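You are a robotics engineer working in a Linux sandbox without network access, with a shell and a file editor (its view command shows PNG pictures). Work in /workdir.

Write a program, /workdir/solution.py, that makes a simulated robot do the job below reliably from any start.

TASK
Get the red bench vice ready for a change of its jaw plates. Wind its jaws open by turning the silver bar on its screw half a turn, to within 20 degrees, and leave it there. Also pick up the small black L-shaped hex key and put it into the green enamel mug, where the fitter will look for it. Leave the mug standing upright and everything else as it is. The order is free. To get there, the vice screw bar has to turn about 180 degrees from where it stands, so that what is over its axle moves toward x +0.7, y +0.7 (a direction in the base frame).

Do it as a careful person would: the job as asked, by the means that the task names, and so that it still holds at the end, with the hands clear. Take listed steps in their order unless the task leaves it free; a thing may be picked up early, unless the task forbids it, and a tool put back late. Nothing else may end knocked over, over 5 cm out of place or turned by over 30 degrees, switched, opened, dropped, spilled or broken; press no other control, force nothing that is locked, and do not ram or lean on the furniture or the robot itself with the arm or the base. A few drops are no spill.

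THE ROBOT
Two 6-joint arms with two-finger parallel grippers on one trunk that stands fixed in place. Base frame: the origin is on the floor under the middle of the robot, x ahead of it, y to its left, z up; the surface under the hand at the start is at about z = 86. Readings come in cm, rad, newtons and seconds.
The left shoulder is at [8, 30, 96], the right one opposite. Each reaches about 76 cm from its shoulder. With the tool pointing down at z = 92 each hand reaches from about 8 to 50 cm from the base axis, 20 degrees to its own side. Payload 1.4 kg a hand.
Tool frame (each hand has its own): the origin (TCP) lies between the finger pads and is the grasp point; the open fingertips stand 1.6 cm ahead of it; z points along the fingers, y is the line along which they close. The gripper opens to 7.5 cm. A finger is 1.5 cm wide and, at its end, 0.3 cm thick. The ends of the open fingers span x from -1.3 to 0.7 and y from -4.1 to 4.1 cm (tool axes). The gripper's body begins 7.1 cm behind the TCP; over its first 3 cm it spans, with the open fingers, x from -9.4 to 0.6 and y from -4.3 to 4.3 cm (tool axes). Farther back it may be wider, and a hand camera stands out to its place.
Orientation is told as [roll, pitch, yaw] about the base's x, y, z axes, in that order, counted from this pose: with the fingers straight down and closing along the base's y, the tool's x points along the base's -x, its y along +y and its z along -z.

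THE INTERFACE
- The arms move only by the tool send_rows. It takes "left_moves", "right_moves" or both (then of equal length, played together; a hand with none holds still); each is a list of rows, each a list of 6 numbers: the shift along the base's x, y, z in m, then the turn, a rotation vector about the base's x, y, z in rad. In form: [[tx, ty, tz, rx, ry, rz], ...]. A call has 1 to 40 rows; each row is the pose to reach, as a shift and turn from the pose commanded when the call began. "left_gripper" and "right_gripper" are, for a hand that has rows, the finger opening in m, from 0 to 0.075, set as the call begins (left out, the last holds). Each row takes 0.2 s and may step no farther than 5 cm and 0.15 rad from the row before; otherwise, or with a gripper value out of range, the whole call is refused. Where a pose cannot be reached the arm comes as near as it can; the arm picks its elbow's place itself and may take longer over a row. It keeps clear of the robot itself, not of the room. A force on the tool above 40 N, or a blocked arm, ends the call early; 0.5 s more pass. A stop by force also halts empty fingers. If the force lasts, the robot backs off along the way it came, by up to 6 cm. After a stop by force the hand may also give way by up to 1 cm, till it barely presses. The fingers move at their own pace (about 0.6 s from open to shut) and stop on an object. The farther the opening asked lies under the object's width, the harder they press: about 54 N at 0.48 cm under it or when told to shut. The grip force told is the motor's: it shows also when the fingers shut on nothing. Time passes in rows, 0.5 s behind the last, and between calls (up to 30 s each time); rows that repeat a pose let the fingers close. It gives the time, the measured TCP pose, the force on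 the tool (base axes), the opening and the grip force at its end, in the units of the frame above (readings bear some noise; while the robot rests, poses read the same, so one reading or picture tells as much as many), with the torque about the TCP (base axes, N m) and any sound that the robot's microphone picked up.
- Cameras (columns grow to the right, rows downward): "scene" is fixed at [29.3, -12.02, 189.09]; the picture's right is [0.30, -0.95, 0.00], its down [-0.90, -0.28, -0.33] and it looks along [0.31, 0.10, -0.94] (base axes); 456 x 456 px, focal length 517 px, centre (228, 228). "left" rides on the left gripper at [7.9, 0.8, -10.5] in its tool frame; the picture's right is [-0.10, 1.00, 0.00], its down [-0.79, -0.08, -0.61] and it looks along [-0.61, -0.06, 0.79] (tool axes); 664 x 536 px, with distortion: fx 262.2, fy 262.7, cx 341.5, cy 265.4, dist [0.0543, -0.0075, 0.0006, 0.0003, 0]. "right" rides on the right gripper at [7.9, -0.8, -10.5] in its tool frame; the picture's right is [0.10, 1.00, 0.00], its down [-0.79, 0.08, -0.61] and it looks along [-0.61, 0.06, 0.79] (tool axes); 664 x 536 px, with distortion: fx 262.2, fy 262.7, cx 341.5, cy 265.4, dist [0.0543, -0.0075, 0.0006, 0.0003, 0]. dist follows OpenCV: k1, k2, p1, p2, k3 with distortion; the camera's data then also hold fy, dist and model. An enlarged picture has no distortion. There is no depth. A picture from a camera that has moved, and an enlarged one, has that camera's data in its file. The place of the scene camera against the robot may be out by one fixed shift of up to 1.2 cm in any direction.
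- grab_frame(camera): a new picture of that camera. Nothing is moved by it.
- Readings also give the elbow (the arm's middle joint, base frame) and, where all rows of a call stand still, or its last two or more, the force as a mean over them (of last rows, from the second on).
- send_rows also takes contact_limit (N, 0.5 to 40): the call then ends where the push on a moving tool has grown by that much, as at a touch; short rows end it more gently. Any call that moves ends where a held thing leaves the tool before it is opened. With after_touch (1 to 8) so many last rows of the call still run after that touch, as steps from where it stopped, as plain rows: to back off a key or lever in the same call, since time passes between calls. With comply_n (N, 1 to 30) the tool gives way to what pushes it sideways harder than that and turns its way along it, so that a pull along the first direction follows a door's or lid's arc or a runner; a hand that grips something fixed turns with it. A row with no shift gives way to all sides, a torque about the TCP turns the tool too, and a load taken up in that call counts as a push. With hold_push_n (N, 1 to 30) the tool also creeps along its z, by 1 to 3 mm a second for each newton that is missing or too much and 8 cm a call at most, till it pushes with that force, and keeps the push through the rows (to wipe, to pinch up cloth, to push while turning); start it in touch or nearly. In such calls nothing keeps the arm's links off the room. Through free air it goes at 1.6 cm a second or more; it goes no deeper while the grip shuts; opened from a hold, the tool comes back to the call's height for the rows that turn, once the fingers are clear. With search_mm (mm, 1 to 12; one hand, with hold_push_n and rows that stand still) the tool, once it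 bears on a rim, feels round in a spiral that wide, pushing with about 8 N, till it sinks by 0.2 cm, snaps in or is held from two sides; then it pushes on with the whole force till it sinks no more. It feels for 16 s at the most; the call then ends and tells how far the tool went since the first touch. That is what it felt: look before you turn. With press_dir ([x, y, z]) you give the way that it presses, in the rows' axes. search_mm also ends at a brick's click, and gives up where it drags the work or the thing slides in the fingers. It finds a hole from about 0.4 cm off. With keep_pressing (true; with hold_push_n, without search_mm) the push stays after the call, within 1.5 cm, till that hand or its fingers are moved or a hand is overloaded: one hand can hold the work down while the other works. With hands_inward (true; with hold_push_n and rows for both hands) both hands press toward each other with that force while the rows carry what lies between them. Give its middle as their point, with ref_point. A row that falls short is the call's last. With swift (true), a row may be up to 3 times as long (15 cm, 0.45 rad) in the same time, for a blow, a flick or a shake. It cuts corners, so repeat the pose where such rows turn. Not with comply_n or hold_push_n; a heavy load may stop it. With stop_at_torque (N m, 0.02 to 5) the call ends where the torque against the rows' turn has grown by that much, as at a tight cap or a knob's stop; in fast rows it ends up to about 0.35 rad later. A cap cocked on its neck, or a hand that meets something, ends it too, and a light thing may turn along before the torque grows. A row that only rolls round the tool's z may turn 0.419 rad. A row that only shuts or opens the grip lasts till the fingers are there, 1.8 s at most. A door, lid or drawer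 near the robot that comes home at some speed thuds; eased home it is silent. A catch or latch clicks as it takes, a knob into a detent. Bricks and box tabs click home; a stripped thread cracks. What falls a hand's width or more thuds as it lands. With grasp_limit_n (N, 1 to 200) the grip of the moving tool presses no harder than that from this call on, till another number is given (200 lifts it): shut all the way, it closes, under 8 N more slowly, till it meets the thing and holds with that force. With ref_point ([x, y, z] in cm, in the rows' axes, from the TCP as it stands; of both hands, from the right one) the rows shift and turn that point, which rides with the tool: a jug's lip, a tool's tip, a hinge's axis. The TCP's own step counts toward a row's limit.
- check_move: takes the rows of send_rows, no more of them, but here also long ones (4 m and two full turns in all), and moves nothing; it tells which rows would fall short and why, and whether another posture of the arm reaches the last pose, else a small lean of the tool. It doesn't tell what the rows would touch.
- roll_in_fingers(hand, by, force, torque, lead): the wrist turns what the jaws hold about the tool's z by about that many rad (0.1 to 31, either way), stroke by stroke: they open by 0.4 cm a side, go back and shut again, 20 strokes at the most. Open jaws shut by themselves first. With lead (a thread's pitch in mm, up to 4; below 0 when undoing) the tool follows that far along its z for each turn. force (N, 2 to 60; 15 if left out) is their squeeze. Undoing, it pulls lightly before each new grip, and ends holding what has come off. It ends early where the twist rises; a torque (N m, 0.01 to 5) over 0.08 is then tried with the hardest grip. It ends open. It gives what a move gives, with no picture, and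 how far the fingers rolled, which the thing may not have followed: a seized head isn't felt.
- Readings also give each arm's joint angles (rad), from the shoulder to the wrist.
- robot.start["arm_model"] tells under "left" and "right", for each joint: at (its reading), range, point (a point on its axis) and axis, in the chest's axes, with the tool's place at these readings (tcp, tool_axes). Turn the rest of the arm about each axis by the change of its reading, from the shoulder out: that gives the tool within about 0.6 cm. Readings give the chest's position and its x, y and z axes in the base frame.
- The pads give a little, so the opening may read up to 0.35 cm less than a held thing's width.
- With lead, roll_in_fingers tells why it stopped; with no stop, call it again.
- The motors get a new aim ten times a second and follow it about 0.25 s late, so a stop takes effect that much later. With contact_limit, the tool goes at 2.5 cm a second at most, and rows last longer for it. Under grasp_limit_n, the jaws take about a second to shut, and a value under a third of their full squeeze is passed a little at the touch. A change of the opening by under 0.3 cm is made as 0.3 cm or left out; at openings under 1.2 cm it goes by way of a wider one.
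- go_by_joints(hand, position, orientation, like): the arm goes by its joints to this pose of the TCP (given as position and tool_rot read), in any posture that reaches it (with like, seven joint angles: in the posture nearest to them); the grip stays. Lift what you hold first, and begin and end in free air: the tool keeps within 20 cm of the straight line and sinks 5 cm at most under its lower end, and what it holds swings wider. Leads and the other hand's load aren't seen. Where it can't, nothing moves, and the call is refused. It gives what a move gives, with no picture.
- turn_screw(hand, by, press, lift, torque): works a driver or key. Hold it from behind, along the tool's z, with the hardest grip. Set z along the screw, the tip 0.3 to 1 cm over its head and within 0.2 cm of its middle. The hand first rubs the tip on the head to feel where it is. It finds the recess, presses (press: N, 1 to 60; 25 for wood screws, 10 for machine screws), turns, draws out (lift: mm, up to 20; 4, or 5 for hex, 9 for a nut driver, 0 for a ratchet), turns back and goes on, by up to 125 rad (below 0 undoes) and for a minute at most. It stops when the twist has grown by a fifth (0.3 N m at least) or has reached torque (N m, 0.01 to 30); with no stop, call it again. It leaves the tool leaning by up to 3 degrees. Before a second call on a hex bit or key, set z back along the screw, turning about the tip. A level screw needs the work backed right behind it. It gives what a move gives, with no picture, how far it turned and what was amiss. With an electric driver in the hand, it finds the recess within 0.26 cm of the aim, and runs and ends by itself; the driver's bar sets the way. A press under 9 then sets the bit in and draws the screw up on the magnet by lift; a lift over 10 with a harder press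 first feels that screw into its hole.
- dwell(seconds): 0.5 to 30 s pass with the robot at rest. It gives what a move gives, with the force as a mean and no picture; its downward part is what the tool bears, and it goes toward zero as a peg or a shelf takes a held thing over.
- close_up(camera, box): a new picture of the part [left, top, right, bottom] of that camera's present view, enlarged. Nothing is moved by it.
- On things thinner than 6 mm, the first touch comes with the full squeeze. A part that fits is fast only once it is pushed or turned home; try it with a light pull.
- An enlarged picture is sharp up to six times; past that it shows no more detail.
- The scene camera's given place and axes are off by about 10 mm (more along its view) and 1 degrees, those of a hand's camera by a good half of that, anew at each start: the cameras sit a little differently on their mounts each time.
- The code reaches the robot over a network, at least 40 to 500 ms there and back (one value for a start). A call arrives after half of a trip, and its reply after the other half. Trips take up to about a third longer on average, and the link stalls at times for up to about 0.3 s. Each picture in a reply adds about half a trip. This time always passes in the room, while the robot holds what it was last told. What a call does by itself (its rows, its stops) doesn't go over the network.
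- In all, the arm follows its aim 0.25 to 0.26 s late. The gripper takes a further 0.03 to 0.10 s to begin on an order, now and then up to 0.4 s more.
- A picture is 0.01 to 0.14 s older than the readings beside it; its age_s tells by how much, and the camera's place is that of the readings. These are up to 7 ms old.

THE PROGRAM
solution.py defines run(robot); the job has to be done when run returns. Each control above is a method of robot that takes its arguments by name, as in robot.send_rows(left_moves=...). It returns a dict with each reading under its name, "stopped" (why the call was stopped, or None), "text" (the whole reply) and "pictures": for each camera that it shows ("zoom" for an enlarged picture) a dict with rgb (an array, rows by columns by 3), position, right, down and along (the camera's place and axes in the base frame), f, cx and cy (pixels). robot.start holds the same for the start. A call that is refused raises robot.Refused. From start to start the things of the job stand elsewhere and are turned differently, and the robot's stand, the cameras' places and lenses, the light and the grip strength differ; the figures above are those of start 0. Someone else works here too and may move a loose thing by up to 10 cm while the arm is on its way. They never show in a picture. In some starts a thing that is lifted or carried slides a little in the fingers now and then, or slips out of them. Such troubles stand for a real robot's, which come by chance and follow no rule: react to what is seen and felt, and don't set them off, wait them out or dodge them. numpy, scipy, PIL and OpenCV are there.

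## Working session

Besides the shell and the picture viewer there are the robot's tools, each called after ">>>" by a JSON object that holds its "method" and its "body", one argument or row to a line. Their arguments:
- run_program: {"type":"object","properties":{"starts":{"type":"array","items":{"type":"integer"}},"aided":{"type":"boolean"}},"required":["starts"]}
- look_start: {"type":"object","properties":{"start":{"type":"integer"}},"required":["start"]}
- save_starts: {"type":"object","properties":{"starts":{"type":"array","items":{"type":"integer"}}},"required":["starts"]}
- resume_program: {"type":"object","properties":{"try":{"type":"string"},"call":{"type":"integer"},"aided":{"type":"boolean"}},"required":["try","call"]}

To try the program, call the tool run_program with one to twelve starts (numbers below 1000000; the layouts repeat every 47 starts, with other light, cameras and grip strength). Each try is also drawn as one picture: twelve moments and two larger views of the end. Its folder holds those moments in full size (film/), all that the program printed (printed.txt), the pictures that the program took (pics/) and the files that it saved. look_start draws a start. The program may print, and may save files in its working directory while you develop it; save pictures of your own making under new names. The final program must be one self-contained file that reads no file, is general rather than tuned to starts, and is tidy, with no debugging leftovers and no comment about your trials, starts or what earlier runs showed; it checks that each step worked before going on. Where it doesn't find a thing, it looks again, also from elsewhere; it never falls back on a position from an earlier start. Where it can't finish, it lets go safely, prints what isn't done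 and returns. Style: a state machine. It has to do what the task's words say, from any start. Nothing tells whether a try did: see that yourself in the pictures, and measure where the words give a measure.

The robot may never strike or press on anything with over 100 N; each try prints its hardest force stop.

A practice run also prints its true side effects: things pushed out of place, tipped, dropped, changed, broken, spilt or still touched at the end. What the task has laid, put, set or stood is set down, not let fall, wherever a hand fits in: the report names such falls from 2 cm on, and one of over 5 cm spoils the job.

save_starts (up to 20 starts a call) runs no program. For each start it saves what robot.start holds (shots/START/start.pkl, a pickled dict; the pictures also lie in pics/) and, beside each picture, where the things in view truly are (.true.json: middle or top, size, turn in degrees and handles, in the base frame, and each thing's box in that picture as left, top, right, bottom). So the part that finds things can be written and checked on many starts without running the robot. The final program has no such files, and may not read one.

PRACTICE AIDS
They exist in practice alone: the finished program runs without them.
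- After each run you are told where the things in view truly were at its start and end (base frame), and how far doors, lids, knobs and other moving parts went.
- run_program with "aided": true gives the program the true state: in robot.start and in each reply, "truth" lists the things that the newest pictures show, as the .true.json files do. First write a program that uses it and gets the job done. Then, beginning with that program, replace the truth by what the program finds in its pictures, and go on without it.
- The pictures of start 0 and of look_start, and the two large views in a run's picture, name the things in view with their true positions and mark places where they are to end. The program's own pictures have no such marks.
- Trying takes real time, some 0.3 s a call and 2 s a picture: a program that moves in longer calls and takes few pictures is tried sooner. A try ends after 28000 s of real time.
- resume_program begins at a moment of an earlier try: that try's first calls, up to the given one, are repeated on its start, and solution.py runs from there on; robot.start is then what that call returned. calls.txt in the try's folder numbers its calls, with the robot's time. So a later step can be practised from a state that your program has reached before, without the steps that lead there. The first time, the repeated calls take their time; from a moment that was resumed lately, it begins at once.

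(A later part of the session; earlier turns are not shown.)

>>> {"method": "run_program", "body": {
  "starts": [149,150,151,152,153,154,155,156,157,158,160,161]
}}

```text
start 149: the program ran to its end; ended at 160 s after 95 calls; force stops 0; side effects: none; picture: runs/047_start149/film.png
truly, at the start (base frame, cm): vice screw bar middle [47.4, -19.1, 90.6], turned to 0.0 degrees (shut 0.0, open 200.0); hex key middle [49.6, -50.9, 87.0], turned -51.0 degrees; mug top [59.1, -43.8, 86.4], turned -71.0 degrees; vice jaw middle [52.6, -24.4, 93.0], slid to 0.0 (shut 0.0, open 8.0); hardness sample middle [49.5, -50.9, 86.7], turned -45.0 degrees; enamel mug middle [59.6, -45.3, 90.0], turned -71.0 degrees; drills drawer middle [50.7, -50.7, 73.1], slid to 0.0 (shut 0.0, open 41.6); shop rag middle [40.6, -64.7, 86.3], its own corners [[30.8, -66.7, 86.1], [31.3, -67.1, 86.3], [31.4, -66.9, 86.4], [31.4, -66.3, 86.6]], 27% lying open
truly, at the end (base frame, cm): vice screw bar middle [47.3, -19.0, 90.6], turned to 68.9 degrees (shut 0.0, open 200.0); hex key middle [59.1, -43.9, 90.0], turned 165.0 degrees; mug top [59.1, -43.9, 86.4], turned -71.0 degrees; vice jaw middle [52.6, -24.3, 93.0], slid to 0.11 (shut 0.0, open 8.0); hardness sample middle [49.5, -50.9, 86.7], turned -45.0 degrees; enamel mug middle [59.6, -45.3, 90.0], turned -71.0 degrees; shop rag middle [40.6, -64.7, 86.3], its own corners [[30.8, -66.7, 86.1], [31.3, -67.1, 86.3], [31.4, -66.9, 86.4], [31.4, -66.3, 86.6]], 27% lying open; drills drawer middle [50.7, -50.7, 73.1], slid to 0.0 (shut 0.0, open 41.6)
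truly, parts that move: vice screw bar turns from 0 (shut) to 200 (open) degrees: 0 at the start, 0 to 68.9 on the way, 68.9 at the end; vice jaw slides from 0 (shut) to 80 (open) mm: 0 at the start, 0 to 1.1 on the way, 1.1 at the end; drills drawer slides from 0 (shut) to 416 (open) mm: 0 at the start, 0 to 0 on the way, 0 at the end
WATCH_BAR: no free way for the left arm
WATCH_BAR: no free way for the left arm
WATCH_BAR: no free way for the left arm
WATCH_BAR: no free way for the left arm
WATCH_BAR: no free way for the left arm
Not done: the bar is not seen at half a turn.

start 150: the program ran to its end; ended at 180 s after 111 calls; force stops 0; side effects: none; picture: runs/047_start150/film.png
truly, at the start (base frame, cm): vice screw bar middle [50.0, -13.0, 90.6], turned to 0.0 degrees (shut 0.0, open 200.0); hex key middle [70.9, 12.8, 87.0], turned 84.0 degrees; mug top [55.5, 21.4, 86.4], turned 106.0 degrees; hardened punch middle [50.0, 38.8, 88.5], turned 90.0 degrees; enamel mug middle [55.1, 22.8, 90.0], turned 106.0 degrees; vice jaw middle [50.0, -5.5, 93.0], slid to 0.0 (shut 0.0, open 8.0); hardness sample middle [71.0, 12.8, 86.7], turned 90.0 degrees; drills drawer middle [70.0, 11.8, 73.1], slid to 0.0 (shut 0.0, open 41.6)
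truly, at the end (base frame, cm): vice screw bar middle [50.0, -13.3, 90.6], turned to 197.6 degrees (shut 0.0, open 200.0); hex key middle [56.6, 21.0, 90.5], turned 157.0 degrees; mug top [55.5, 21.4, 86.4], turned 106.0 degrees; hardened punch middle [50.0, 38.8, 88.5], turned 90.0 degrees; enamel mug middle [55.1, 22.8, 90.0], turned 106.0 degrees; vice jaw middle [50.0, -5.9, 93.0], slid to 0.33 (shut 0.0, open 8.0)
truly, parts that move: vice screw bar turns from 0 (shut) to 200 (open) degrees: 0 at the start, 0 to 197.6 on the way, 197.6 at the end; vice jaw slides from 0 (shut) to 80 (open) mm: 0 at the start, 0 to 3.3 on the way, 3.3 at the end; drills drawer slides from 0 (shut) to 416 (open) mm: 0 at the start, 0 to 0 on the way, 0 at the end
Done: the key is in the mug and the bar has turned 198 degrees.

start 151: the program ran to its end; ended at 256 s after 123 calls; force stops 0; side effects: none; picture: runs/047_start151/film.png
truly, at the start (base frame, cm): vice screw bar middle [43.8, -15.5, 90.6], turned to 0.0 degrees (shut 0.0, open 200.0); hex key middle [38.8, -40.1, 87.0], turned -51.0 degrees; mug top [52.3, -48.8, 86.4], turned 41.0 degrees; hardness sample middle [38.7, -40.2, 86.7], turned -45.0 degrees; vice jaw middle [49.1, -20.8, 93.0], slid to 0.0 (shut 0.0, open 8.0); drills drawer middle [47.2, -47.2, 73.1], slid to 0.0 (shut 0.0, open 41.6); enamel mug middle [53.5, -47.8, 90.0], turned 41.0 degrees; shop rag middle [37.1, -61.2, 86.3], its own corners [[27.3, -63.2, 86.1], [27.7, -63.6, 86.3], [27.9, -63.4, 86.4], [27.8, -62.8, 86.6]], 27% lying open; hardened punch middle [72.0, -43.7, 88.5], turned -45.0 degrees
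truly, at the end (base frame, cm): vice screw bar middle [43.6, -15.3, 90.6], turned to 178.0 degrees (shut 0.0, open 200.0); hex key middle [53.4, -48.4, 90.2], turned -92.0 degrees; mug top [52.3, -48.8, 86.4], turned 41.0 degrees; hardness sample middle [38.7, -40.2, 86.7], turned -45.0 degrees; vice jaw middle [48.9, -20.6, 93.0], slid to 0.3 (shut 0.0, open 8.0); enamel mug middle [53.5, -47.8, 90.0], turned 41.0 degrees; shop rag middle [37.1, -61.2, 86.3], its own corners [[27.3, -63.2, 86.1], [27.7, -63.6, 86.3], [27.9, -63.4, 86.4], [27.8, -62.8, 86.6]], 27% lying open; drills drawer middle [47.2, -47.2, 73.1], slid to 0.0 (shut 0.0, open 41.6)
truly, parts that move: vice screw bar turns from 0 (shut) to 200 (open) degrees: 0 at the start, 0 to 178 on the way, 178 at the end; vice jaw slides from 0 (shut) to 80 (open) mm: 0 at the start, 0 to 3 on the way, 3 at the end; drills drawer slides from 0 (shut) to 416 (open) mm: 0 at the start, 0 to 0 on the way, 0 at the end
APPROACH_KEY: the key is not where it was seen before
Done: the key is in the mug and the bar has turned 181 degrees.

start 152: the program ran to its end; ended at 202 s after 132 calls; force stops 0; side effects: none; picture: runs/047_start152/film.png
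truly, at the start (base frame, cm): vice screw bar middle [50.0, -13.0, 90.6], turned to 0.0 degrees (shut 0.0, open 200.0); hex key middle [63.9, 4.0, 87.0], turned 84.0 degrees; hardened punch middle [43.0, 30.0, 88.5], turned 90.0 degrees; vice jaw middle [50.0, -5.5, 93.0], slid to 0.0 (shut 0.0, open 8.0); enamel mug middle [67.4, 24.5, 90.0], turned -28.0 degrees; hardness sample middle [64.0, 4.0, 86.7], turned 90.0 degrees; drills drawer middle [70.0, 11.8, 73.1], slid to 0.0 (shut 0.0, open 41.6)
truly, at the end (base frame, cm): vice screw bar middle [50.0, -13.3, 90.6], turned to 191.5 degrees (shut 0.0, open 200.0); hex key middle [65.3, 24.3, 90.3], turned -22.0 degrees; mug top [66.1, 25.2, 86.4], turned -28.0 degrees; hardened punch middle [43.0, 30.0, 88.5], turned 90.0 degrees; vice jaw middle [50.0, -5.9, 93.0], slid to 0.32 (shut 0.0, open 8.0); enamel mug middle [67.4, 24.5, 90.0], turned -28.0 degrees
truly, parts that move: vice screw bar turns from 0 (shut) to 200 (open) degrees: 0 at the start, 0 to 191.5 on the way, 191.5 at the end; vice jaw slides from 0 (shut) to 80 (open) mm: 0 at the start, 0 to 3.2 on the way, 3.2 at the end; drills drawer slides from 0 (shut) to 416 (open) mm: 0 at the start, 0 to 0 on the way, 0 at the end
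GRASP_KEY: the key is not where it was seen before
Done: the key is in the mug and the bar has turned 192 degrees.

start 153: the program ran to its end; ended at 350 s after 147 calls; force stops 0; side effects: none; picture: runs/047_start153/film.png
truly, at the start (base frame, cm): vice screw bar middle [42.0, 15.0, 90.6], turned to 0.0 degrees (shut 0.0, open 200.0); hex key middle [50.6, -5.9, 87.0], turned -6.0 degrees; mug top [66.4, 4.6, 86.4], turned -38.0 degrees; vice jaw middle [49.5, 15.0, 93.0], slid to 0.0 (shut 0.0, open 8.0); hardness sample middle [50.6, -6.0, 86.7], turned 0.0 degrees; shop rag middle [69.5, -22.0, 86.3], its own corners [[64.0, -30.4, 86.1], [64.6, -30.4, 86.3], [64.6, -30.1, 86.4], [64.1, -29.7, 86.6]], 27% lying open; swarf-coated parallel middle [56.5, -58.0, 87.2], turned -94.0 degrees; swarf-coated parallel middle [63.5, -58.0, 87.2], turned -86.0 degrees; enamel mug middle [67.6, 3.7, 90.0], turned -38.0 degrees; hardened punch middle [76.6, 15.0, 88.5], turned 0.0 degrees; drills drawer middle [66.8, -5.0, 73.1], slid to 0.0 (shut 0.0, open 41.6)
truly, at the end (base frame, cm): vice screw bar middle [41.7, 15.0, 90.6], turned to 183.0 degrees (shut 0.0, open 200.0); hex key middle [67.3, 4.0, 91.1], turned 67.0 degrees; mug top [66.4, 4.6, 86.4], turned -38.0 degrees; vice jaw middle [49.2, 15.0, 93.0], slid to 0.31 (shut 0.0, open 8.0); hardness sample middle [50.6, -6.0, 86.7], turned 0.0 degrees; swarf-coated parallel middle [56.5, -58.0, 87.2], turned -94.0 degrees
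truly, parts that move: vice screw bar turns from 0 (shut) to 200 (open) degrees: 0 at the start, 0 to 183 on the way, 183 at the end; vice jaw slides from 0 (shut) to 80 (open) mm: 0 at the start, 0 to 3.1 on the way, 3.1 at the end; drills drawer slides from 0 (shut) to 416 (open) mm: 0 at the start, 0 to 0 on the way, 0 at the end
GRASP_KEY: the key is not where it was seen before
Done: the key is in the mug and the bar has turned 181 degrees.

start 154: the program ran to its end; ended at 446 s after 206 calls; force stops 0; side effects: hex key was dragged, not carried; picture: runs/047_start154/film.png
truly, at the start (base frame, cm): vice screw bar middle [68.6, 9.2, 90.6], turned to 0.0 degrees (shut 0.0, open 200.0); hex key middle [68.3, -15.2, 87.0], turned -51.0 degrees; shop rag middle [61.9, -36.4, 86.3], its own corners [[52.0, -38.5, 86.1], [52.5, -38.9, 86.3], [52.6, -38.6, 86.4], [52.6, -38.0, 86.6]], 27% lying open; hardness sample middle [68.2, -15.2, 86.7], turned -45.0 degrees; enamel mug middle [75.2, -28.4, 90.0], turned 127.0 degrees; drills drawer middle [72.0, -22.5, 73.1], slid to 0.0 (shut 0.0, open 41.6); vice jaw middle [73.9, 3.9, 93.0], slid to 0.0 (shut 0.0, open 8.0); clamps drawer middle [26.0, -68.4, 73.1], slid to 0.0 (shut 0.0, open 41.6)
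truly, at the end (base frame, cm): vice screw bar middle [68.4, 9.4, 90.6], turned to 181.4 degrees (shut 0.0, open 200.0); hex key middle [60.0, -17.8, 86.2], turned -31.0 degrees; swarf-coated parallel middle [27.2, -52.7, 87.2], turned -139.0 degrees; swarf-coated parallel middle [32.2, -57.6, 87.2], turned -131.0 degrees; shop rag middle [61.9, -36.4, 86.3], its own corners [[52.0, -38.5, 86.1], [52.5, -38.9, 86.3], [52.6, -38.6, 86.4], [52.6, -38.0, 86.6]], 27% lying open
truly, parts that move: vice screw bar turns from 0 (shut) to 200 (open) degrees: 0 at the start, 0 to 181.4 on the way, 181.4 at the end; drills drawer slides from 0 (shut) to 416 (open) mm: 0 at the start, 0 to 0 on the way, 0 at the end; vice jaw slides from 0 (shut) to 80 (open) mm: 0 at the start, 0 to 3 on the way, 3 at the end; clamps drawer slides from 0 (shut) to 416 (open) mm: 0 at the start, 0 to 0 on the way, 0 at the end
APPROACH_KEY: the key is not where it was seen before
SURVEY: the vice, the mug or the key is nowhere to be seen
APPROACH_KEY: the key is out of reach
Not done: the hex key is not in the mug.

start 155: the program ran to its end; ended at 284 s after 147 calls; force stops 0; side effects: none; picture: runs/047_start155/film.png
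truly, at the start (base frame, cm): vice screw bar middle [68.6, 9.2, 90.6], turned to 0.0 degrees (shut 0.0, open 200.0); hex key middle [61.9, -13.7, 87.0], turned -51.0 degrees; mug top [75.0, -22.6, 86.4], turned 110.0 degrees; shop rag middle [61.9, -36.4, 86.3], its own corners [[52.0, -38.5, 86.1], [52.5, -38.9, 86.3], [52.6, -38.6, 86.4], [52.6, -38.0, 86.6]], 27% lying open; swarf-coated parallel middle [27.2, -52.7, 87.2], turned -139.0 degrees; hardness sample middle [61.9, -13.8, 86.7], turned -45.0 degrees; swarf-coated parallel middle [32.2, -57.6, 87.2], turned -131.0 degrees; enamel mug middle [74.5, -21.2, 90.0], turned 110.0 degrees; drills drawer middle [72.0, -22.5, 73.1], slid to 0.0 (shut 0.0, open 41.6); vice jaw middle [73.9, 3.9, 93.0], slid to 0.0 (shut 0.0, open 8.0); clamps drawer middle [26.0, -68.4, 73.1], slid to 0.0 (shut 0.0, open 41.6)
truly, at the end (base frame, cm): vice screw bar middle [68.4, 9.4, 90.6], turned to 180.4 degrees (shut 0.0, open 200.0); hex key middle [74.2, -22.0, 90.4], turned -94.0 degrees; mug top [75.0, -22.6, 86.4], turned 110.0 degrees; swarf-coated parallel middle [27.2, -52.7, 87.2], turned -139.0 degrees; swarf-coated parallel middle [32.2, -57.6, 87.2], turned -131.0 degrees; shop rag middle [61.9, -36.4, 86.3], its own corners [[52.0, -38.5, 86.1], [52.5, -38.9, 86.3], [52.6, -38.6, 86.4], [52.6, -38.0, 86.6]], 27% lying open; hardness sample middle [61.9, -13.8, 86.7], turned -45.0 degrees
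truly, parts that move: vice screw bar turns from 0 (shut) to 200 (open) degrees: 0 at the start, 0 to 180.4 on the way, 180.4 at the end; drills drawer slides from 0 (shut) to 416 (open) mm: 0 at the start, 0 to 0 on the way, 0 at the end; vice jaw slides from 0 (shut) to 80 (open) mm: 0 at the start, 0 to 3 on the way, 3 at the end; clamps drawer slides from 0 (shut) to 416 (open) mm: 0 at the start, 0 to 0 on the way, 0 at the end
APPROACH_KEY: the key is not where it was seen before
Done: the key is in the mug and the bar has turned 181 degrees.

start 156: the program ran to its end; ended at 288 s after 121 calls; force stops 0; side effects: none; picture: runs/047_start156/film.png
truly, at the start (base frame, cm): vice screw bar middle [47.0, 10.0, 90.6], turned to 0.0 degrees (shut 0.0, open 200.0); hex key middle [55.9, -10.9, 87.0], turned -6.0 degrees; vice jaw middle [54.5, 10.0, 93.0], slid to 0.0 (shut 0.0, open 8.0); hardness sample middle [55.9, -11.0, 86.7], turned 0.0 degrees; shop rag middle [74.5, -27.0, 86.3], its own corners [[69.0, -35.4, 86.1], [69.6, -35.4, 86.3], [69.6, -35.1, 86.4], [69.1, -34.7, 86.6]], 27% lying open; drills drawer middle [71.8, -10.0, 73.1], slid to 0.0 (shut 0.0, open 41.6); enamel mug middle [76.0, -10.4, 90.0], turned 145.0 degrees; swarf-coated parallel middle [68.5, -63.0, 87.2], turned -86.0 degrees
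truly, at the end (base frame, cm): vice screw bar middle [46.7, 10.0, 90.6], turned to 181.2 degrees (shut 0.0, open 200.0); hex key middle [76.1, -11.6, 90.8], turned 20.0 degrees; vice jaw middle [54.2, 10.0, 93.0], slid to 0.3 (shut 0.0, open 8.0); hardness sample middle [55.9, -11.0, 86.7], turned 0.0 degrees
truly, parts that move: vice screw bar turns from 0 (shut) to 200 (open) degrees: 0 at the start, 0 to 181.2 on the way, 181.2 at the end; vice jaw slides from 0 (shut) to 80 (open) mm: 0 at the start, 0 to 3 on the way, 3 at the end; drills drawer slides from 0 (shut) to 416 (open) mm: 0 at the start, 0 to 0 on the way, 0 at the end
Done: the key is in the mug and the bar has turned 181 degrees.

start 157: the program ran to its end; ended at 220 s after 122 calls; force stops 0; side effects: none; picture: runs/047_start157/film.png
truly, at the start (base frame, cm): vice screw bar middle [42.0, 15.0, 90.6], turned to 0.0 degrees (shut 0.0, open 200.0); hex key middle [61.7, -5.9, 87.0], turned -6.0 degrees; mug top [74.5, 10.2, 86.4], turned -167.0 degrees; vice jaw middle [49.5, 15.0, 93.0], slid to 0.0 (shut 0.0, open 8.0); shop rag middle [69.5, -22.0, 86.3], its own corners [[64.0, -30.4, 86.1], [64.6, -30.4, 86.3], [64.6, -30.1, 86.4], [64.1, -29.7, 86.6]], 27% lying open; swarf-coated parallel middle [56.5, -58.0, 87.2], turned -94.0 degrees; hardness sample middle [61.7, -6.0, 86.7], turned 0.0 degrees; swarf-coated parallel middle [63.5, -58.0, 87.2], turned -86.0 degrees; enamel mug middle [73.0, 9.9, 90.0], turned -167.0 degrees; drills drawer middle [66.8, -5.0, 73.1], slid to 0.0 (shut 0.0, open 41.6)
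truly, at the end (base frame, cm): vice screw bar middle [41.7, 15.0, 90.6], turned to 181.1 degrees (shut 0.0, open 200.0); hex key middle [74.1, 12.3, 91.1], turned -28.0 degrees; mug top [74.5, 10.2, 86.4], turned -167.0 degrees; vice jaw middle [49.2, 15.0, 93.0], slid to 0.3 (shut 0.0, open 8.0); swarf-coated parallel middle [56.5, -58.0, 87.2], turned -94.0 degrees
truly, parts that move: vice screw bar turns from 0 (shut) to 200 (open) degrees: 0 at the start, 0 to 181.1 on the way, 181.1 at the end; vice jaw slides from 0 (shut) to 80 (open) mm: 0 at the start, 0 to 3 on the way, 3 at the end; drills drawer slides from 0 (shut) to 416 (open) mm: 0 at the start, 0 to 0 on the way, 0 at the end
Done: the key is in the mug and the bar has turned 181 degrees.

start 158: the program ran to its end; ended at 193 s after 116 calls; force stops 0; side effects: none; picture: runs/047_start158/film.png
truly, at the start (base frame, cm): vice screw bar middle [50.0, -13.0, 90.6], turned to 0.0 degrees (shut 0.0, open 200.0); hex key middle [61.3, 4.0, 87.0], turned 84.0 degrees; mug top [54.0, 31.1, 86.4], turned -79.0 degrees; hardened punch middle [40.4, 30.0, 88.5], turned 90.0 degrees; enamel mug middle [54.3, 29.6, 90.0], turned -79.0 degrees; vice jaw middle [50.0, -5.5, 93.0], slid to 0.0 (shut 0.0, open 8.0); hardness sample middle [61.4, 4.0, 86.7], turned 90.0 degrees; drills drawer middle [70.0, 11.8, 73.1], slid to 0.0 (shut 0.0, open 41.6)
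truly, at the end (base frame, cm): vice screw bar middle [50.0, -13.3, 90.6], turned to 190.7 degrees (shut 0.0, open 200.0); hex key middle [55.0, 34.0, 90.0], turned 84.0 degrees; mug top [54.0, 31.1, 86.4], turned -79.0 degrees; hardened punch middle [40.4, 30.0, 88.5], turned 90.0 degrees; enamel mug middle [54.3, 29.6, 90.0], turned -79.0 degrees; vice jaw middle [50.0, -5.9, 93.0], slid to 0.32 (shut 0.0, open 8.0)
truly, parts that move: vice screw bar turns from 0 (shut) to 200 (open) degrees: 0 at the start, 0 to 190.7 on the way, 190.7 at the end; vice jaw slides from 0 (shut) to 80 (open) mm: 0 at the start, 0 to 3.2 on the way, 3.2 at the end; drills drawer slides from 0 (shut) to 416 (open) mm: 0 at the start, 0 to 0 on the way, 0 at the end
Done: the key is in the mug and the bar has turned 189 degrees.

start 160: the program ran to its end; ended at 185 s after 114 calls; force stops 0; side effects: none; picture: runs/047_start160/film.png
truly, at the start (base frame, cm): vice screw bar middle [50.0, -13.0, 90.6], turned to 0.0 degrees (shut 0.0, open 200.0); hex key middle [70.9, 9.2, 87.0], turned 84.0 degrees; mug top [61.3, 36.9, 86.4], turned 90.0 degrees; hardened punch middle [50.0, 35.2, 88.5], turned 90.0 degrees; enamel mug middle [61.3, 38.4, 90.0], turned 90.0 degrees; vice jaw middle [50.0, -5.5, 93.0], slid to 0.0 (shut 0.0, open 8.0); hardness sample middle [71.0, 9.2, 86.7], turned 90.0 degrees; drills drawer middle [70.0, 11.8, 73.1], slid to 0.0 (shut 0.0, open 41.6)
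truly, at the end (base frame, cm): vice screw bar middle [50.0, -13.3, 90.6], turned to 190.5 degrees (shut 0.0, open 200.0); hex key middle [59.9, 39.9, 90.0], turned 75.0 degrees; mug top [61.3, 36.9, 86.4], turned 90.0 degrees; hardened punch middle [50.0, 35.2, 88.5], turned 90.0 degrees; vice jaw middle [50.0, -5.9, 93.0], slid to 0.32 (shut 0.0, open 8.0); enamel mug middle [61.3, 38.4, 90.0], turned 90.0 degrees
truly, parts that move: vice screw bar turns from 0 (shut) to 200 (open) degrees: 0 at the start, 0 to 190.5 on the way, 190.5 at the end; vice jaw slides from 0 (shut) to 80 (open) mm: 0 at the start, 0 to 3.2 on the way, 3.2 at the end; drills drawer slides from 0 (shut) to 416 (open) mm: 0 at the start, 0 to 0 on the way, 0 at the end
Done: the key is in the mug and the bar has turned 187 degrees.

start 161: the program ran to its end; ended at 188 s after 108 calls; force stops 0; side effects: none; picture: runs/047_start161/film.png
truly, at the start (base frame, cm): vice screw bar middle [50.0, -13.0, 90.6], turned to 0.0 degrees (shut 0.0, open 200.0); hex key middle [64.3, 4.0, 87.0], turned 84.0 degrees; mug top [55.8, 31.4, 86.4], turned 156.0 degrees; hardened punch middle [43.4, 30.0, 88.5], turned 90.0 degrees; enamel mug middle [54.4, 32.0, 90.0], turned 156.0 degrees; vice jaw middle [50.0, -5.5, 93.0], slid to 0.0 (shut 0.0, open 8.0); hardness sample middle [64.4, 4.0, 86.7], turned 90.0 degrees; drills drawer middle [70.0, 11.8, 73.1], slid to 0.0 (shut 0.0, open 41.6)
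truly, at the end (base frame, cm): vice screw bar middle [50.0, -13.3, 90.6], turned to 192.9 degrees (shut 0.0, open 200.0); hex key middle [55.0, 30.7, 90.3], turned -21.0 degrees; mug top [55.8, 31.4, 86.4], turned 156.0 degrees; hardened punch middle [43.4, 30.0, 88.5], turned 90.0 degrees; enamel mug middle [54.5, 32.0, 90.0], turned 156.0 degrees; vice jaw middle [50.0, -5.9, 93.0], slid to 0.32 (shut 0.0, open 8.0)
truly, parts that move: vice screw bar turns from 0 (shut) to 200 (open) degrees: 0 at the start, 0 to 192.9 on the way, 192.9 at the end; vice jaw slides from 0 (shut) to 80 (open) mm: 0 at the start, 0 to 3.2 on the way, 3.2 at the end; drills drawer slides from 0 (shut) to 416 (open) mm: 0 at the start, 0 to 0 on the way, 0 at the end
Done: the key is in the mug and the bar has turned 193 degrees.
```

```bash
cd /workdir && cat src/d_barplan.py; grep -n "WATCH_BAR" -A100 runs/047_start149/log.txt | cut -c1-150 | head -32; for s in 150 152 158 160 161; do echo == $s; grep -E "^   bar|^AIM|^PUSH" runs/047_start$s/log.txt | cut -c1-30| tr '\n' ' '; done
```

```text
# ------------------------------------------------------------------ planning for the bar

PUSH_RADIUS, PUSH_DEPTH, PUSH_GAP, STAND_OFF = 6.2, 1.7, 1.8, -4.0


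def bar_direction(angle):
    """Where an arm of the bar points in the vice's frame: 0 is right as seen from the front, opening counts up."""
    angle = np.asarray(angle, float)
    return np.stack([0 * angle, -np.cos(angle), np.sin(angle)], -1)


def pushing_poses(vice, R, angles, gap=0.0, depth=PUSH_DEPTH):
    """Tool poses in which the straight edge of the shut fingers trails an arm of the bar by the gap.

    The fingertips reach through the plane in which the bar turns by the depth.
    """
    along, ahead = bar_direction(angles) @ vice.R.T, bar_direction(np.asarray(angles) + np.pi / 2) @ vice.R.T
    normal = unit(np.cross(R[:, 2], along))
    offset = (BAR_RADIUS + 0.55 * np.abs(normal @ R[:, 1])) / np.abs((normal * ahead).sum(-1)) + gap
    edge = vice.p + PUSH_RADIUS * along - offset[..., None] * ahead
    p = edge - R @ np.array([TIP_HALF, 0, TIP_Z - depth / (R[:, 2] @ vice.R[:, 0])])
    return Pose(p, np.broadcast_to(R, p.shape + (3,)))


@dataclass
class Stroke:
    """One push on an arm of the bar, with the tool's orientation kept."""
    hand: str
    R: np.ndarray
    first: float
    last: float
    cost: float
    trim: Pose = None       # once it is aimed: the correction of the arm's readings, against the vice

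    def outside(self, vice):
        """The tool's pose at the start, drawn back clear of the bar."""
        return pushing_poses(vice, self.R, self.first, PUSH_GAP, STAND_OFF)

    def unlike(self, other):
        """How much the arm's posture at the start differs from that of another stroke."""
        swing = np.linalg.norm(bar_direction(self.first) - bar_direction(other.first))
        return np.linalg.norm(spin_of(self.R @ other.R.T)) + 0.3 * swing + 2 * (self.hand != other.hand)


def strokes_between(world, first, last):
    """The reachable ways to push an arm of the bar from one angle to another."""
    angles = np.linspace(first, last + rad(8), 8)
    lead = world.vice.R @ bar_direction((first + last) / 2 + np.pi / 2)
    for yaw, pitch in zip(*grid(rad(np.arange(-40, 41, 10)), rad(np.arange(0, 41, 10)))):
        z = (turn(2, world.vice.yaw + yaw) @ turn(1, pitch))[:, 0]
        y = unit(np.cross(z, lead))
        R = np.stack([np.cross(y, z), y, z], -1)
        for hand in HANDS:
            q, slack = inverse(hand, pushing_poses(world.vice, R, angles))
            q_out, slack_out = inverse(hand, pushing_poses(world.vice, R, angles[[0, -2]], PUSH_GAP, STAND_OFF))
            slack = min(slack.min(), slack_out.min())
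            if slack < 0.03:
                continue
            centres, radii = arm_balls(hand, q, 0.0, fingers=False)
            off_bar = np.linalg.norm(np.cross(world.vice.local(centres), bar_direction(angles)[:, None]), axis=-1)
            room = min((off_bar - radii).min() - HUB_RADIUS,
                       world.clearance(hand, np.vstack([q, q_out]), 0.0, bar=False).min() + 1.5)
            if room > 1.0:
                folded = max(q_out[:, 2].max() - 2.4, 0)
                cost = abs(yaw) + abs(pitch - rad(15)) + 3 * max(0.3 - slack, 0) + folded + 0.3 * max(2 - room, 0)
                yield Stroke(hand, R, first, last, cost)


def plan_stroke(world, angle, rest, like):
    """The best next push for the rest of the turn, like another one if that does about as well."""
    for length in (rest if rest < rad(115) else rad(75), min(rest, rad(45))):
        strokes = [stroke for first in (angle, angle + np.pi) for stroke in strokes_between(world, first, first + length)]
        if strokes:
            return min(strokes, key=lambda stroke: stroke.cost + (0.0 if like is None else 0.25 * stroke.unlike(like)))
    raise Trouble("the bar is out of reach")


49:WATCH_BAR t115 call 76
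50-   fit 32 sight q [0.58 0.57] sh [1. 1.] s 0.56 d [ 0.57  0.68 -0.99] [ 0.3  2.2 -1. ] prior 1.0
51-   bar 33 exp 0 got -1.5 true None
52-   arm l shift [0.   0.   0.98] twist [-0.3 -2.2  1. ] scene [-0.58  1.43  0.  ] w 0.00 cpu 1
53-AIM_AT_BAR t121 call 79
54-   fit 34 sight q [0.53 0.57 0.69] sh [1. 1. 1.] s 0.59 d [ 0.13 -0.12 -0.3 ] [-0.8 -0.4  0.3] prior 1.0
55-   fit 35 sight q [0.76 0.7  0.74] sh [0.8  1.   0.68] s 0.65 d [ 1.09 -0.3  -1.11] [ 0.4  0.3 -0.3] prior 1.0
56-   arm l shift [-1.23  0.42  2.39] twist [ 0.2 -2.1  1. ] scene [-0.58  1.43  0.  ] w 0.00 cpu 2
57-PUSH_BAR t133 call 84
58-   arm l shift [-1.23  0.42  2.39] twist [ 0.2 -2.1  1. ] scene [-0.58  1.43  0.  ] w 0.00 cpu 0
59:WATCH_BAR t151 call 92
60:!! WATCH_BAR: no free way for the left arm
61-   arm l shift [-1.23  0.42  2.39] twist [ 0.2 -2.1  1. ] scene [-0.58  1.43  0.  ] w 0.00 cpu 0
62-RECOVER t153 call 93
63-   arm l shift [-1.23  0.42  2.39] twist [ 0.2 -2.1  1. ] scene [-0.58  1.43  0.  ] w 0.00 cpu 0
64:WATCH_BAR t153 call 93
65:!! WATCH_BAR: no free way for the left arm
66-   arm l shift [-1.23  0.42  2.39] twist [ 0.2 -2.1  1. ] scene [-0.58  1.43  0.  ] w 0.00 cpu 0
67-RECOVER t153 call 93
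68-   arm l shift [-1.23  0.42  2.39] twist [ 0.2 -2.1  1. ] scene [-0.58  1.43  0.  ] w 0.00 cpu 0
69:WATCH_BAR t153 call 93
70:!! WATCH_BAR: no free way for the left arm
71-   arm l shift [-1.23  0.42  2.39] twist [ 0.2 -2.1  1. ] scene [-0.58  1.43  0.  ] w 0.00 cpu 0
72-RECOVER t153 call 93
73-   arm l shift [-1.23  0.42  2.39] twist [ 0.2 -2.1  1. ] scene [-0.58  1.43  0.  ] w 0.00 cpu 0
74:WATCH_BAR t153 call 93
75:!! WATCH_BAR: no free way for the left arm
76-   arm l shift [-1.23  0.42  2.39] twist [ 0.2 -2.1  1. ] scene [-0.58  1.43  0.  ] w 0.00 cpu 0
77-RECOVER t153 call 93
78-   arm l shift [-1.23  0.42  2.39] twist [ 0.2 -2.1  1. ] scene [-0.58  1.43  0.  ] w 0.00 cpu 0
79:WATCH_BAR t153 call 93
80:!! WATCH_BAR: no free way for the left arm
== 150
   bar 21 exp 0 got 2.2 true N AIM_AT_BAR t100 call 63 PUSH_BAR t110 call 68    bar 25 exp 40 got 79.9 true AIM_AT_BAR t134 call 82 PUSH_BAR t141 call 87    bar 29 exp 121 got 160.2 tr PUSH_BAR t160 call 100    bar 31 exp 178 got 199.8 tr == 152
   bar 29 exp 0 got 0.5 true N AIM_AT_BAR t121 call 84 PUSH_BAR t127 call 89    bar 33 exp 39 got 75.6 true AIM_AT_BAR t149 call 102 PUSH_BAR t158 call 107    bar 37 exp 119 got 161.2 tr PUSH_BAR t179 call 119    bar 39 exp 177 got 192.3 tr == 158
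   bar 22 exp 0 got 1.3 true N AIM_AT_BAR t112 call 72 PUSH_BAR t121 call 77    bar 26 exp 39 got 78.7 true AIM_AT_BAR t143 call 89 PUSH_BAR t151 call 94    bar 30 exp 120 got 161.9 tr PUSH_BAR t172 call 106    bar 32 exp 176 got 190.0 tr == 160
   bar 24 exp 0 got 3.7 true N    bar 26 exp 4 got 1.2 true N AIM_AT_BAR t107 call 69 PUSH_BAR t114 call 74    bar 30 exp 39 got 75.1 true AIM_AT_BAR t135 call 85 PUSH_BAR t143 call 90    bar 34 exp 120 got 166.9 tr PUSH_BAR t166 call 104    bar 36 exp 179 got 191.1 tr == 161
   bar 22 exp 0 got 1.5 true N AIM_AT_BAR t102 call 63 PUSH_BAR t110 call 68    bar 26 exp 38 got 76.3 true AIM_AT_BAR t136 call 81 PUSH_BAR t145 call 86    bar 30 exp 119 got 166.9 tr PUSH_BAR t166 call 98    bar 32 exp 179 got 194.2 tr 
```

```bash
cd /workdir && grep -v "fit " runs/047_start154/log.txt | cut -c1-130 | sed -n 1,95p
```

```text
PREPARE t0 call 0
SURVEY t26 call 14
   inmug 3 0.37 [ 75.6  -28.85  86.  ]
   findkey 4 5 0.57 [ 69.48 -18.44  87.67] yaw -51
   findkey 5 15 0.62 [ 69.63 -18.71  87.67] yaw -51
   findkey 6 2 0.56 [ 69.47 -18.45  87.67] yaw -51
   findkey 7 14 0.56 [ 69.63 -18.71  87.67] yaw -51
   findkey 8 2 0.57 [ 69.47 -18.44  87.67] yaw -51
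   findkey 9 14 0.23 [95.74 10.29 86.27] yaw -135
   findkey 10 14 0.45 [ 59.22 -25.51  86.27] yaw 148
   findkey 11 2 0.50 [ 59.24 -25.52  86.27] yaw 148
   findkey 12 14 0.48 [ 95.13 -43.77  86.27] yaw 54
   findkey 13 2 0.36 [ 95.11 -43.77  86.27] yaw 54
   findkey 14 14 0.34 [ 99.75 -19.95  86.27] yaw 179
   findkey 15 2 0.36 [ 99.57 -19.88  86.27] yaw 177
   findkey 16 14 0.24 [ 64.38 -46.07  86.27] yaw -119
APPROACH_KEY t26 call 32
   grasp right at [-8. -0. -0.] leg in tool [0.99 0.   0.13] y.z -0.50 open 2.2 bite 0.80 cost 1.2
   arm r shift [ 0.    0.   -0.74] twist [1.5 0.8 0. ] scene [0.85 0.38 0.  ] w 2.23 cpu 12
APPROACH_KEY t65 call 37
!! APPROACH_KEY: the key is not where it was seen before
   grasp right at [-8. -0. -0.] leg in tool [0.99 0.   0.13] y.z -0.50 open 2.2 bite 0.80 cost 1.2
   arm r shift [ 0.    0.   -0.74] twist [1.5 0.8 0. ] scene [0.85 0.38 0.  ] w 2.23 cpu 7
RECOVER t81 call 40
   arm r shift [ 0.    0.   -0.74] twist [1.5 0.8 0. ] scene [0.85 0.38 0.  ] w 2.23 cpu 0
SURVEY t81 call 40
   inmug 20 0.42 [ 76.44 -28.47  86.  ]
   findkey 21 5 0.45 [ 62.77 -20.15  86.27] yaw -117
   findkey 22 15 0.77 [ 63.4  -20.27  86.27] yaw -31
   findkey 23 2 0.47 [ 63.24 -20.64  86.27] yaw -31
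   findkey 24 14 0.58 [ 63.21 -20.63  86.27] yaw -31
   findkey 25 2 0.45 [ 63.24 -20.64  86.27] yaw -31
   findkey 26 14 0.24 [96.59 10.67 86.27] yaw -135
   findkey 27 14 0.45 [ 60.07 -25.12  86.27] yaw 148
   findkey 28 2 0.50 [ 60.08 -25.14  86.27] yaw 148
   findkey 29 14 0.49 [ 95.98 -43.38  86.27] yaw 54
   findkey 30 2 0.36 [ 95.96 -43.38  86.27] yaw 54
   findkey 31 14 0.34 [100.48 -19.24  86.27] yaw 174
   findkey 32 2 0.36 [100.32 -19.2   86.27] yaw 173
   findkey 33 14 0.25 [ 65.22 -45.69  86.27] yaw -119
   inmug 34 0.42 [ 76.45 -28.45  86.  ]
   findkey 35 5 0.31 [ 63.84 -20.55  86.27] yaw -108
   findkey 36 15 0.81 [ 63.4  -20.27  86.27] yaw -31
   findkey 37 2 0.50 [ 63.36 -20.7   86.27] yaw -31
   findkey 38 14 0.64 [ 63.57 -20.26  86.27] yaw -28
   findkey 39 2 0.52 [ 63.36 -20.7   86.27] yaw -31
   findkey 40 14 0.23 [96.59 10.67 86.27] yaw -135
   findkey 41 14 0.45 [ 60.07 -25.13  86.27] yaw 148
   findkey 42 2 0.48 [ 60.08 -25.14  86.27] yaw 148
   findkey 43 14 0.49 [ 95.98 -43.39  86.27] yaw 54
   findkey 44 2 0.37 [ 95.96 -43.39  86.27] yaw 54
   findkey 45 14 0.37 [100.45 -19.48  86.27] yaw 177
   findkey 46 2 0.36 [100.33 -18.96  86.27] yaw 170
   findkey 47 14 0.24 [ 65.23 -45.68  86.27] yaw -119
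   inmug 48 0.26 [ 75.15 -28.89  86.  ]
   findkey 49 5 0.40 [ 62.68 -20.65  86.27] yaw -111
   findkey 50 15 0.31 [ 68.53 -31.62  86.27] yaw -33
   findkey 51 14 0.30 [ 68.03 -31.28  86.27] yaw -32
   findkey 52 14 0.21 [70.31 -5.46 86.27] yaw 135
   findkey 53 14 0.26 [ 59.27 -25.75  86.27] yaw 57
   findkey 54 14 0.22 [ 67.72 -31.19  86.27] yaw -124
   findkey 55 14 0.38 [101.21 -19.42  86.27] yaw 160
   findkey 56 2 0.38 [101.21 -19.42  86.27] yaw 160
   findkey 57 14 0.21 [ 75.3  -65.27  86.27] yaw -120
   inmug 58 0.32 [ 75.67 -29.99  86.  ]
   findkey 59 14 0.14 [ 82.66 -23.85  86.27] yaw 10
   findkey 60 14 0.42 [101.29  -2.53  86.27] yaw -157
   findkey 61 2 0.42 [101.29  -2.53  86.27] yaw -157
   findkey 62 14 0.08 [ 77.1  -36.46  86.27] yaw 1
   findkey 63 14 0.05 [ 93.71 -41.57  86.27] yaw 64
   findkey 64 14 0.42 [101.29  -2.53  86.27] yaw -157
   findkey 65 2 0.42 [101.28  -2.53  86.27] yaw -157
   findkey 66 14 0.20 [ 89.72 -49.54  86.27] yaw 66
!! SURVEY: the vice, the mug or the key is nowhere to be seen
RECOVER t250 call 110
   arm r shift [ 0.    0.   -0.74] twist [1.5 0.8 0. ] scene [0.85 0.38 0.  ] w 2.23 cpu 0
SURVEY t250 call 110
   inmug 67 0.39 [ 76.45 -28.45  86.  ]
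   findkey 68 5 0.45 [ 62.76 -20.16  86.27] yaw -117
   findkey 69 15 0.76 [ 63.4  -20.27  86.27] yaw -31
   findkey 70 2 0.47 [ 63.24 -20.64  86.27] yaw -31
   findkey 71 14 0.75 [ 63.42 -20.28  86.27] yaw -31
   findkey 72 2 0.47 [ 63.25 -20.64  86.27] yaw -31
   findkey 73 14 0.23 [96.59 10.67 86.27] yaw -135
   findkey 74 14 0.46 [ 60.08 -25.13  86.27] yaw 148
   findkey 75 2 0.49 [ 60.09 -25.14  86.27] yaw 148
   findkey 76 14 0.47 [ 95.98 -43.39  86.27] yaw 54
   findkey 77 2 0.36 [ 95.96 -43.39  86.27] yaw 54
   findkey 78 14 0.33 [100.5  -19.33  86.27] yaw 175
   findkey 79 2 0.35 [100.51 -19.43  86.27] yaw 175
   findkey 80 14 0.25 [ 65.23 -45.68  86.27] yaw -119
   inmug 81 0.37 [ 76.45 -28.46  86.  ]
   findkey 82 5 0.29 [ 63.8  -20.54  86.27] yaw -108
   findkey 83 15 0.82 [ 63.4  -20.27  86.27] yaw -31
   findkey 84 2 0.50 [ 63.36 -20.7   86.27] yaw -31
```

```bash
cd /workdir && cat dev/tile.py; grep -v "fit " runs/047_start154/log.txt | cut -c1-130 | sed -n 96,125p; cat src/h_scene.py
```

```text
import sys,cv2,numpy as np
def tile(files,out,cols,H=None):
    ims=[cv2.imread(f) if isinstance(f,str) else f for f in files]
    if H: ims=[cv2.resize(i,(int(i.shape[1]*H/i.shape[0]),H),interpolation=cv2.INTER_AREA if H<i.shape[0] else cv2.INTER_CUBIC) for i in ims]
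    h=max(i.shape[0] for i in ims); w=max(i.shape[1] for i in ims)
    ims=[cv2.copyMakeBorder(i,0,h-i.shape[0],0,w-i.shape[1],0) for i in ims]
    for i,f in zip(ims,files):
        if isinstance(f,str): cv2.putText(i,f.split('/')[-1][:-4],(4,14),0,0.45,(0,255,255),1)
    while len(ims)%cols: ims.append(ims[0]*0)
    cv2.imwrite(out,np.vstack([np.hstack(ims[i:i+cols]) for i in range(0,len(ims),cols)]))
if __name__=='__main__':
    tile(sys.argv[4:],sys.argv[1],int(sys.argv[2]),int(sys.argv[3]) or None)
   findkey 85 14 0.65 [ 63.58 -20.26  86.27] yaw -28
   findkey 86 2 0.51 [ 63.36 -20.71  86.27] yaw -31
   findkey 87 14 0.24 [96.59 10.68 86.27] yaw -135
   findkey 88 14 0.44 [ 60.08 -25.13  86.27] yaw 148
   findkey 89 2 0.47 [ 60.08 -25.14  86.27] yaw 148
   findkey 90 14 0.45 [ 92.12 -40.74  86.27] yaw 56
   findkey 91 2 0.40 [ 92.13 -40.74  86.27] yaw 56
   findkey 92 14 0.36 [100.49 -19.29  86.27] yaw 174
   findkey 93 2 0.38 [100.38 -19.26  86.27] yaw 174
   findkey 94 14 0.25 [ 65.23 -45.68  86.27] yaw -119
   inmug 95 0.27 [ 75.16 -28.77  86.  ]
   findkey 96 5 0.41 [ 61.96 -20.19  86.27] yaw -122
   findkey 97 15 0.30 [ 59.25 -25.61  86.27] yaw 148
   findkey 98 14 0.31 [ 68.34 -31.37  86.27] yaw -33
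   findkey 99 14 0.32 [91.16 -9.55 86.27] yaw -15
   findkey 100 14 0.30 [ 67.95 -31.1   86.27] yaw -33
   findkey 101 14 0.31 [ 71.26 -33.28  86.27] yaw -33
   findkey 102 14 0.53 [101.3  -19.56  86.27] yaw 160
   findkey 103 2 0.53 [101.27 -19.54  86.27] yaw 160
   findkey 104 14 0.25 [ 74.4  -64.87  86.27] yaw -126
APPROACH_KEY t327 call 157
!! APPROACH_KEY: the key is out of reach
   grasp right at [-8. -0. -0.] leg in tool [0.99 0.   0.13] y.z -0.50 open 2.2 bite 0.80 cost 1.2
   arm r shift [ 0.    0.   -0.74] twist [1.5 0.8 0. ] scene [0.85 0.38 0.  ] w 2.23 cpu 1
RECOVER t327 call 157
   arm r shift [ 0.    0.   -0.74] twist [1.5 0.8 0. ] scene [0.85 0.38 0.  ] w 2.23 cpu 0
WATCH_BAR t327 call 157
   bar 106 exp 0 got 0.0 true None
   arm l shift [ 0.    0.   -0.25] twist [ 0.4 -0.2  0.2] scene [-0.15 -0.36  0.  ] w 0.00 cpu 1
AIM_AT_BAR t352 call 161
# ------------------------------------------------------------------ finding the things from above


def on_bench(point, height=0.0, yaw=0.0):
    return Pose(np.array([point[0], point[1], BENCH_Z + height]), turn(2, yaw))


def patches(view, mask, level, least):
    """The middles of the mask's patches that cover at least so many cm² on the level, the largest first."""
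    _, _, stats, middles = cv2.connectedComponentsWithStats(mask.astype(np.uint8) * view.seen)
    areas = stats[1:, cv2.CC_STAT_AREA] * ((view.pose.p[2] - level) / view.focal[0]) ** 2
    return [view.at_level(middles[i + 1], level) for i in np.argsort(-areas) if areas[i] >= least]


def without(view, *things):
    """The view with some solids, each given with its pose, masked out."""
    view = replace(view, seen=view.seen.copy())
    for solids, pose in things:
        for solid in solids:
            view.hide(pose.apply(solid))
    return view


def bench_top(view, world, mug=True):
    """The view without the vice, the mug and what lies in front of the bench."""
    front = np.array(list(product((BENCH_EDGE, -70), (-70, 70), (-BAR_HEIGHT,))))
    things = [([front] + [solid + 0.8 * np.sign(solid - solid.mean(0)) for solid in VICE.solids], world.vice)]
    if mug and world.mug is not None:
        things.append(([rod((0, 0, 0), (0, 0, MUG_HEIGHT), MUG_OUTER + 0.3, 24)], on_bench(world.mug)))
    return without(view, *things)


def best_of(fits, least):
    return max((fit for fit in fits if fit.score > least), key=lambda fit: fit.score, default=None)


def find_vice(view):
    red = cv2.morphologyEx((redness(view.rgb) > 0.5).astype(np.uint8), cv2.MORPH_CLOSE, np.ones((13, 13)))
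    fits = []
    for middle in patches(view, red, BENCH_Z + BAR_HEIGHT, 60)[:3]:
        poses = [on_bench(middle - 10 * turn(2, yaw)[:, 0], BAR_HEIGHT, yaw) for yaw in rad(np.arange(0, 360, 6))]
        fits += scan(view, [VICE, BAR, HUB], poses, 14, 3.5, 6, 4)
    return best_of(fits, 0.42)


def leaf_green(rgb):
    """The mug's green, which is yellower than that of the bench's frame."""
    return (greenness(rgb) > 0.5) & (rgb[..., 0] + 4 > rgb[..., 2])


def find_mug(view):
    fits = []
    for middle in patches(view, leaf_green(view.rgb), BENCH_Z + MUG_HEIGHT / 2, 0.6)[:4]:
        fits += scan(view, [MUG_BODY, MUG_RIM], [on_bench(middle)], 7, 4, 8, 3)
    return best_of([fit for fit in fits if fit.quality[1] > 0.55], 0.3)


def find_handle(view, mug):
    """The direction of the green that stands out from the mug's body, if there is any."""
    view = without(view, ([rod((0, 0, 0), (0, 0, MUG_HEIGHT), MUG_OUTER + 0.35, 24)], on_bench(mug)))
    spots = view.at_level(np.argwhere(leaf_green(view.rgb) & (view.seen > 0))[:, ::-1], BENCH_Z + 5) - mug
    spots = spots[np.linalg.norm(spots[:, :2], axis=1) < MUG_HANDLE + 1.5]
    if len(spots) * ((view.pose.p[2] - BENCH_Z) / view.focal[0]) ** 2 < 0.4:
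        return None
    return np.arctan2(*np.median(spots, 0)[1::-1])


def bench_colour(view, world):
    spots = world.vice.apply(np.stack(grid(np.arange(9, 45), np.arange(-45, 12), [-BAR_HEIGHT]), -1))
    pixels = view.project(spots)
    x, y = np.round(pixels[view.shows(pixels)]).astype(int).T
    return np.median(view.rgb[y, x], 0)


def find_disc(view, world):
    middle = world.vice.p + 20 * world.vice.R[:, 0]
    return best_of(scan(view, [DISC], [on_bench(middle, DISC_HEIGHT)], 4, 4, 42, 3), 0.5)


def find_clutter(view, world):
    """Boxes round the other things on the bench: light or red patches with bare bench about them."""
    if world.disc is not None:
        view = without(view, ([rod((0, 0, -DISC_HEIGHT), (0, 0, 0), DISC_RADIUS + 0.6)], on_bench(world.disc, DISC_HEIGHT)))
    if world.handle is not None:
        view = without(view, ([MUG_EAR], on_bench(world.mug, 0, world.handle)))
    bench = bench_colour(view, world)
    tint = np.log(cv2.blur(view.rgb, (3, 3)) + 12) - np.log(bench + 12)
    bare = (np.ptp(tint, axis=-1) < 0.13) & (tint.mean(-1) < 0.3)
    light = ((view.rgb.mean(-1) > 1.45 * bench.mean()) | (redness(view.rgb) > 0.3)).astype(np.uint8) * view.seen
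    light = cv2.morphologyEx(cv2.morphologyEx(light, cv2.MORPH_OPEN, np.ones((2, 2))), cv2.MORPH_CLOSE, np.ones((9, 9)))
    count, labels = cv2.connectedComponents(light)
    boxes = []
    for patch in (labels == i for i in range(1, count)):
        away = ndimage.distance_transform_edt(~patch)
        spots = view.at_level(np.argwhere(patch)[:, ::-1], BENCH_Z)
        middle, size, angle = cv2.minAreaRect(spots[:, :2].astype(np.float32))
        about = bare[(away > 4) & (away < 14) & (view.seen > 0)]
        depth = world.vice.local(on_bench(middle).p)[0] - BENCH_EDGE
        if 0.9 < min(size) and max(size) < 40 and depth > 3 and about.sum() > 0.85 * len(about):
            height = 1.8 if redness(view.rgb[patch]).mean() > 0.3 else 6.0      # cloth is red and low
            boxes.append((on_bench(middle, 0, rad(angle)), np.r_[np.maximum(np.array(size) / 2, 1.8), height]))
    return boxes


def at_rest(world, key):
    """The key as it comes to rest at its place: on the bench, on the disc, or on both."""
    face = 1.0 if key.R[2, 2] > 0 else -1.0
    outline = np.vstack([np.linspace(a, b, 2 + int(np.linalg.norm(b - a) / 0.3)) for a, b in zip(KEY_LINE, KEY_LINE[1:])])
    floor = np.full(len(outline), BENCH_Z + KEY_RADIUS)
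    if world.disc is not None:
        floor += DISC_HEIGHT * (np.linalg.norm((key.apply(outline) - world.disc)[:, :2], axis=1) < DISC_RADIUS)
    rows = np.c_[np.ones(len(outline)), outline[:, :2]]
    z, rise_x, rise_y = linprog(rows.mean(0), -rows, -floor, bounds=[(None, None), (-0.5, 0.5), (-0.5, 0.5)]).x
    pitch = -np.arcsin(rise_x)
    roll = np.arcsin(rise_y / np.cos(pitch))
    return Pose(np.r_[key.p[:2], z], turn(2, key.yaw) @ turn(1, pitch) @ turn(0, roll if face > 0 else np.pi - roll))


def find_key(view, world, middle, reach):
    """Looks for the key lying on the bench or the disc, within reach of the middle."""
    if world.disc is not None:
        top = view.mask(ring(world.disc, UP, DISC_RADIUS - 0.25))
        body = view.mask(rod(world.disc, world.disc - DISC_HEIGHT * UP, DISC_RADIUS + 0.15, 24))
        view = replace(view, seen=view.seen & (top | ~body))
    yaw, roll = grid(rad(np.arange(0, 360, 5)), rad([0, -25, 180, 205]))
    poses = [Pose(on_bench(middle, KEY_RADIUS).p - R @ KEY_MIDDLE, R) for R in turn(2, yaw) @ turn(0, roll)]
    fits = scan(view, [KEY], poses, 6, 8, reach, 16)
    for keep in (8, 4, 2):
        fits = [fit for fit in fits if world.vice.local(fit.pose.apply(KEY_POINTS[[3, -1]]))[:, 0].min() > BENCH_EDGE - 1]
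        fits = [scan(view, [KEY], [standing(view, fit.pose, at_rest(world, fit.pose))], 6, 12, 0.6, 1)[0]
                for fit in sorted(fits, key=lambda fit: -fit.score)[:keep]]
    return best_of(fits, 0.0)


def find_held_key(view, held, afield):
    """The key in the frame of the tool that holds it, if it shows; afield, it may have slid far or rolled over."""
    pinch, fits = pinch_of(held), []
    # Each guess: the roll about the gripped leg, the spread, the reach of the search, and the doubt about it.
    guesses = [(0, np.r_[0.4, 0.08, 0.2, rad([8, 5, 2])], 0.4, 0.0), (0, np.r_[0.6, 0.08, 0.3, rad([15, 18, 2])], 0.4, 0.06)]
    if afield:
        guesses += [(roll, np.r_[1.2, 0.08, 0.6, rad([20, 24, 2])], 2.6, 0.15) for roll in range(0, 360, 60)]
    for roll, spread, reach, doubt in guesses:
        start = pinch @ Pose(np.zeros(3), turn(0, rad(roll))) @ pinch.inverse() @ held
        fit = locate(view, [KEY], Prior(start, pinch, spread), start.apply(KEY_POINTS).mean(0), 8, 8, reach, 400)
        if fit.quality[0] > 0.55 + doubt and fit.share[0] > 0.6:
            fits.append(replace(fit, score=fit.score - doubt))
    return best_of(fits, 0.0)


def key_in_mug(view, mug):
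    """How clearly a straight dark rod shows through the mug's mouth, away from the dark edge of its floor."""
    mouth, wall, floor = (view.mask(ring(mug + z * UP, UP, MUG_INNER - inset))
                          for z, inset in ((MUG_HEIGHT, 0.2), (0.7, 0.1), (0.7, 0.7)))
    view = replace(view, seen=view.seen & mouth & (floor | ~wall))
    middle = view.at_level(view.project(mug + MUG_HEIGHT * UP), BENCH_Z + 4)
    poses = [Pose(middle, turn(2, yaw)) for yaw in rad(np.arange(0, 180, 6))]
    return scan(view, [KEY_PIECE], poses, 3, 10, 3.5)[0].score


def find_bar(view, vice, expected):
    """The bar's angle, within a quarter turn of the one expected."""
    middle = vice.p
    poses = [vice @ Pose(np.zeros(3), turn(0, -angle)) for angle in expected + rad(np.arange(-88, 90, 4))]
    starts = search(view.aimed(middle, 13, 6), [BAR, HUB], poses, 3, 4)
    fine = view.aimed(middle, 13, 10)
    spread = np.r_[0.3, 0.3, 0.3, rad([8, 1, 1])]
    fit = best_of([refine(fine, [BAR, HUB], Prior(start, start, spread), start) for start in starts], 0.25)
    if fit is None:
        raise Trouble("the bar does not show")
    return -spin_of(vice.R.T @ fit.pose.R @ turn(0, expected))[0] + expected
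```

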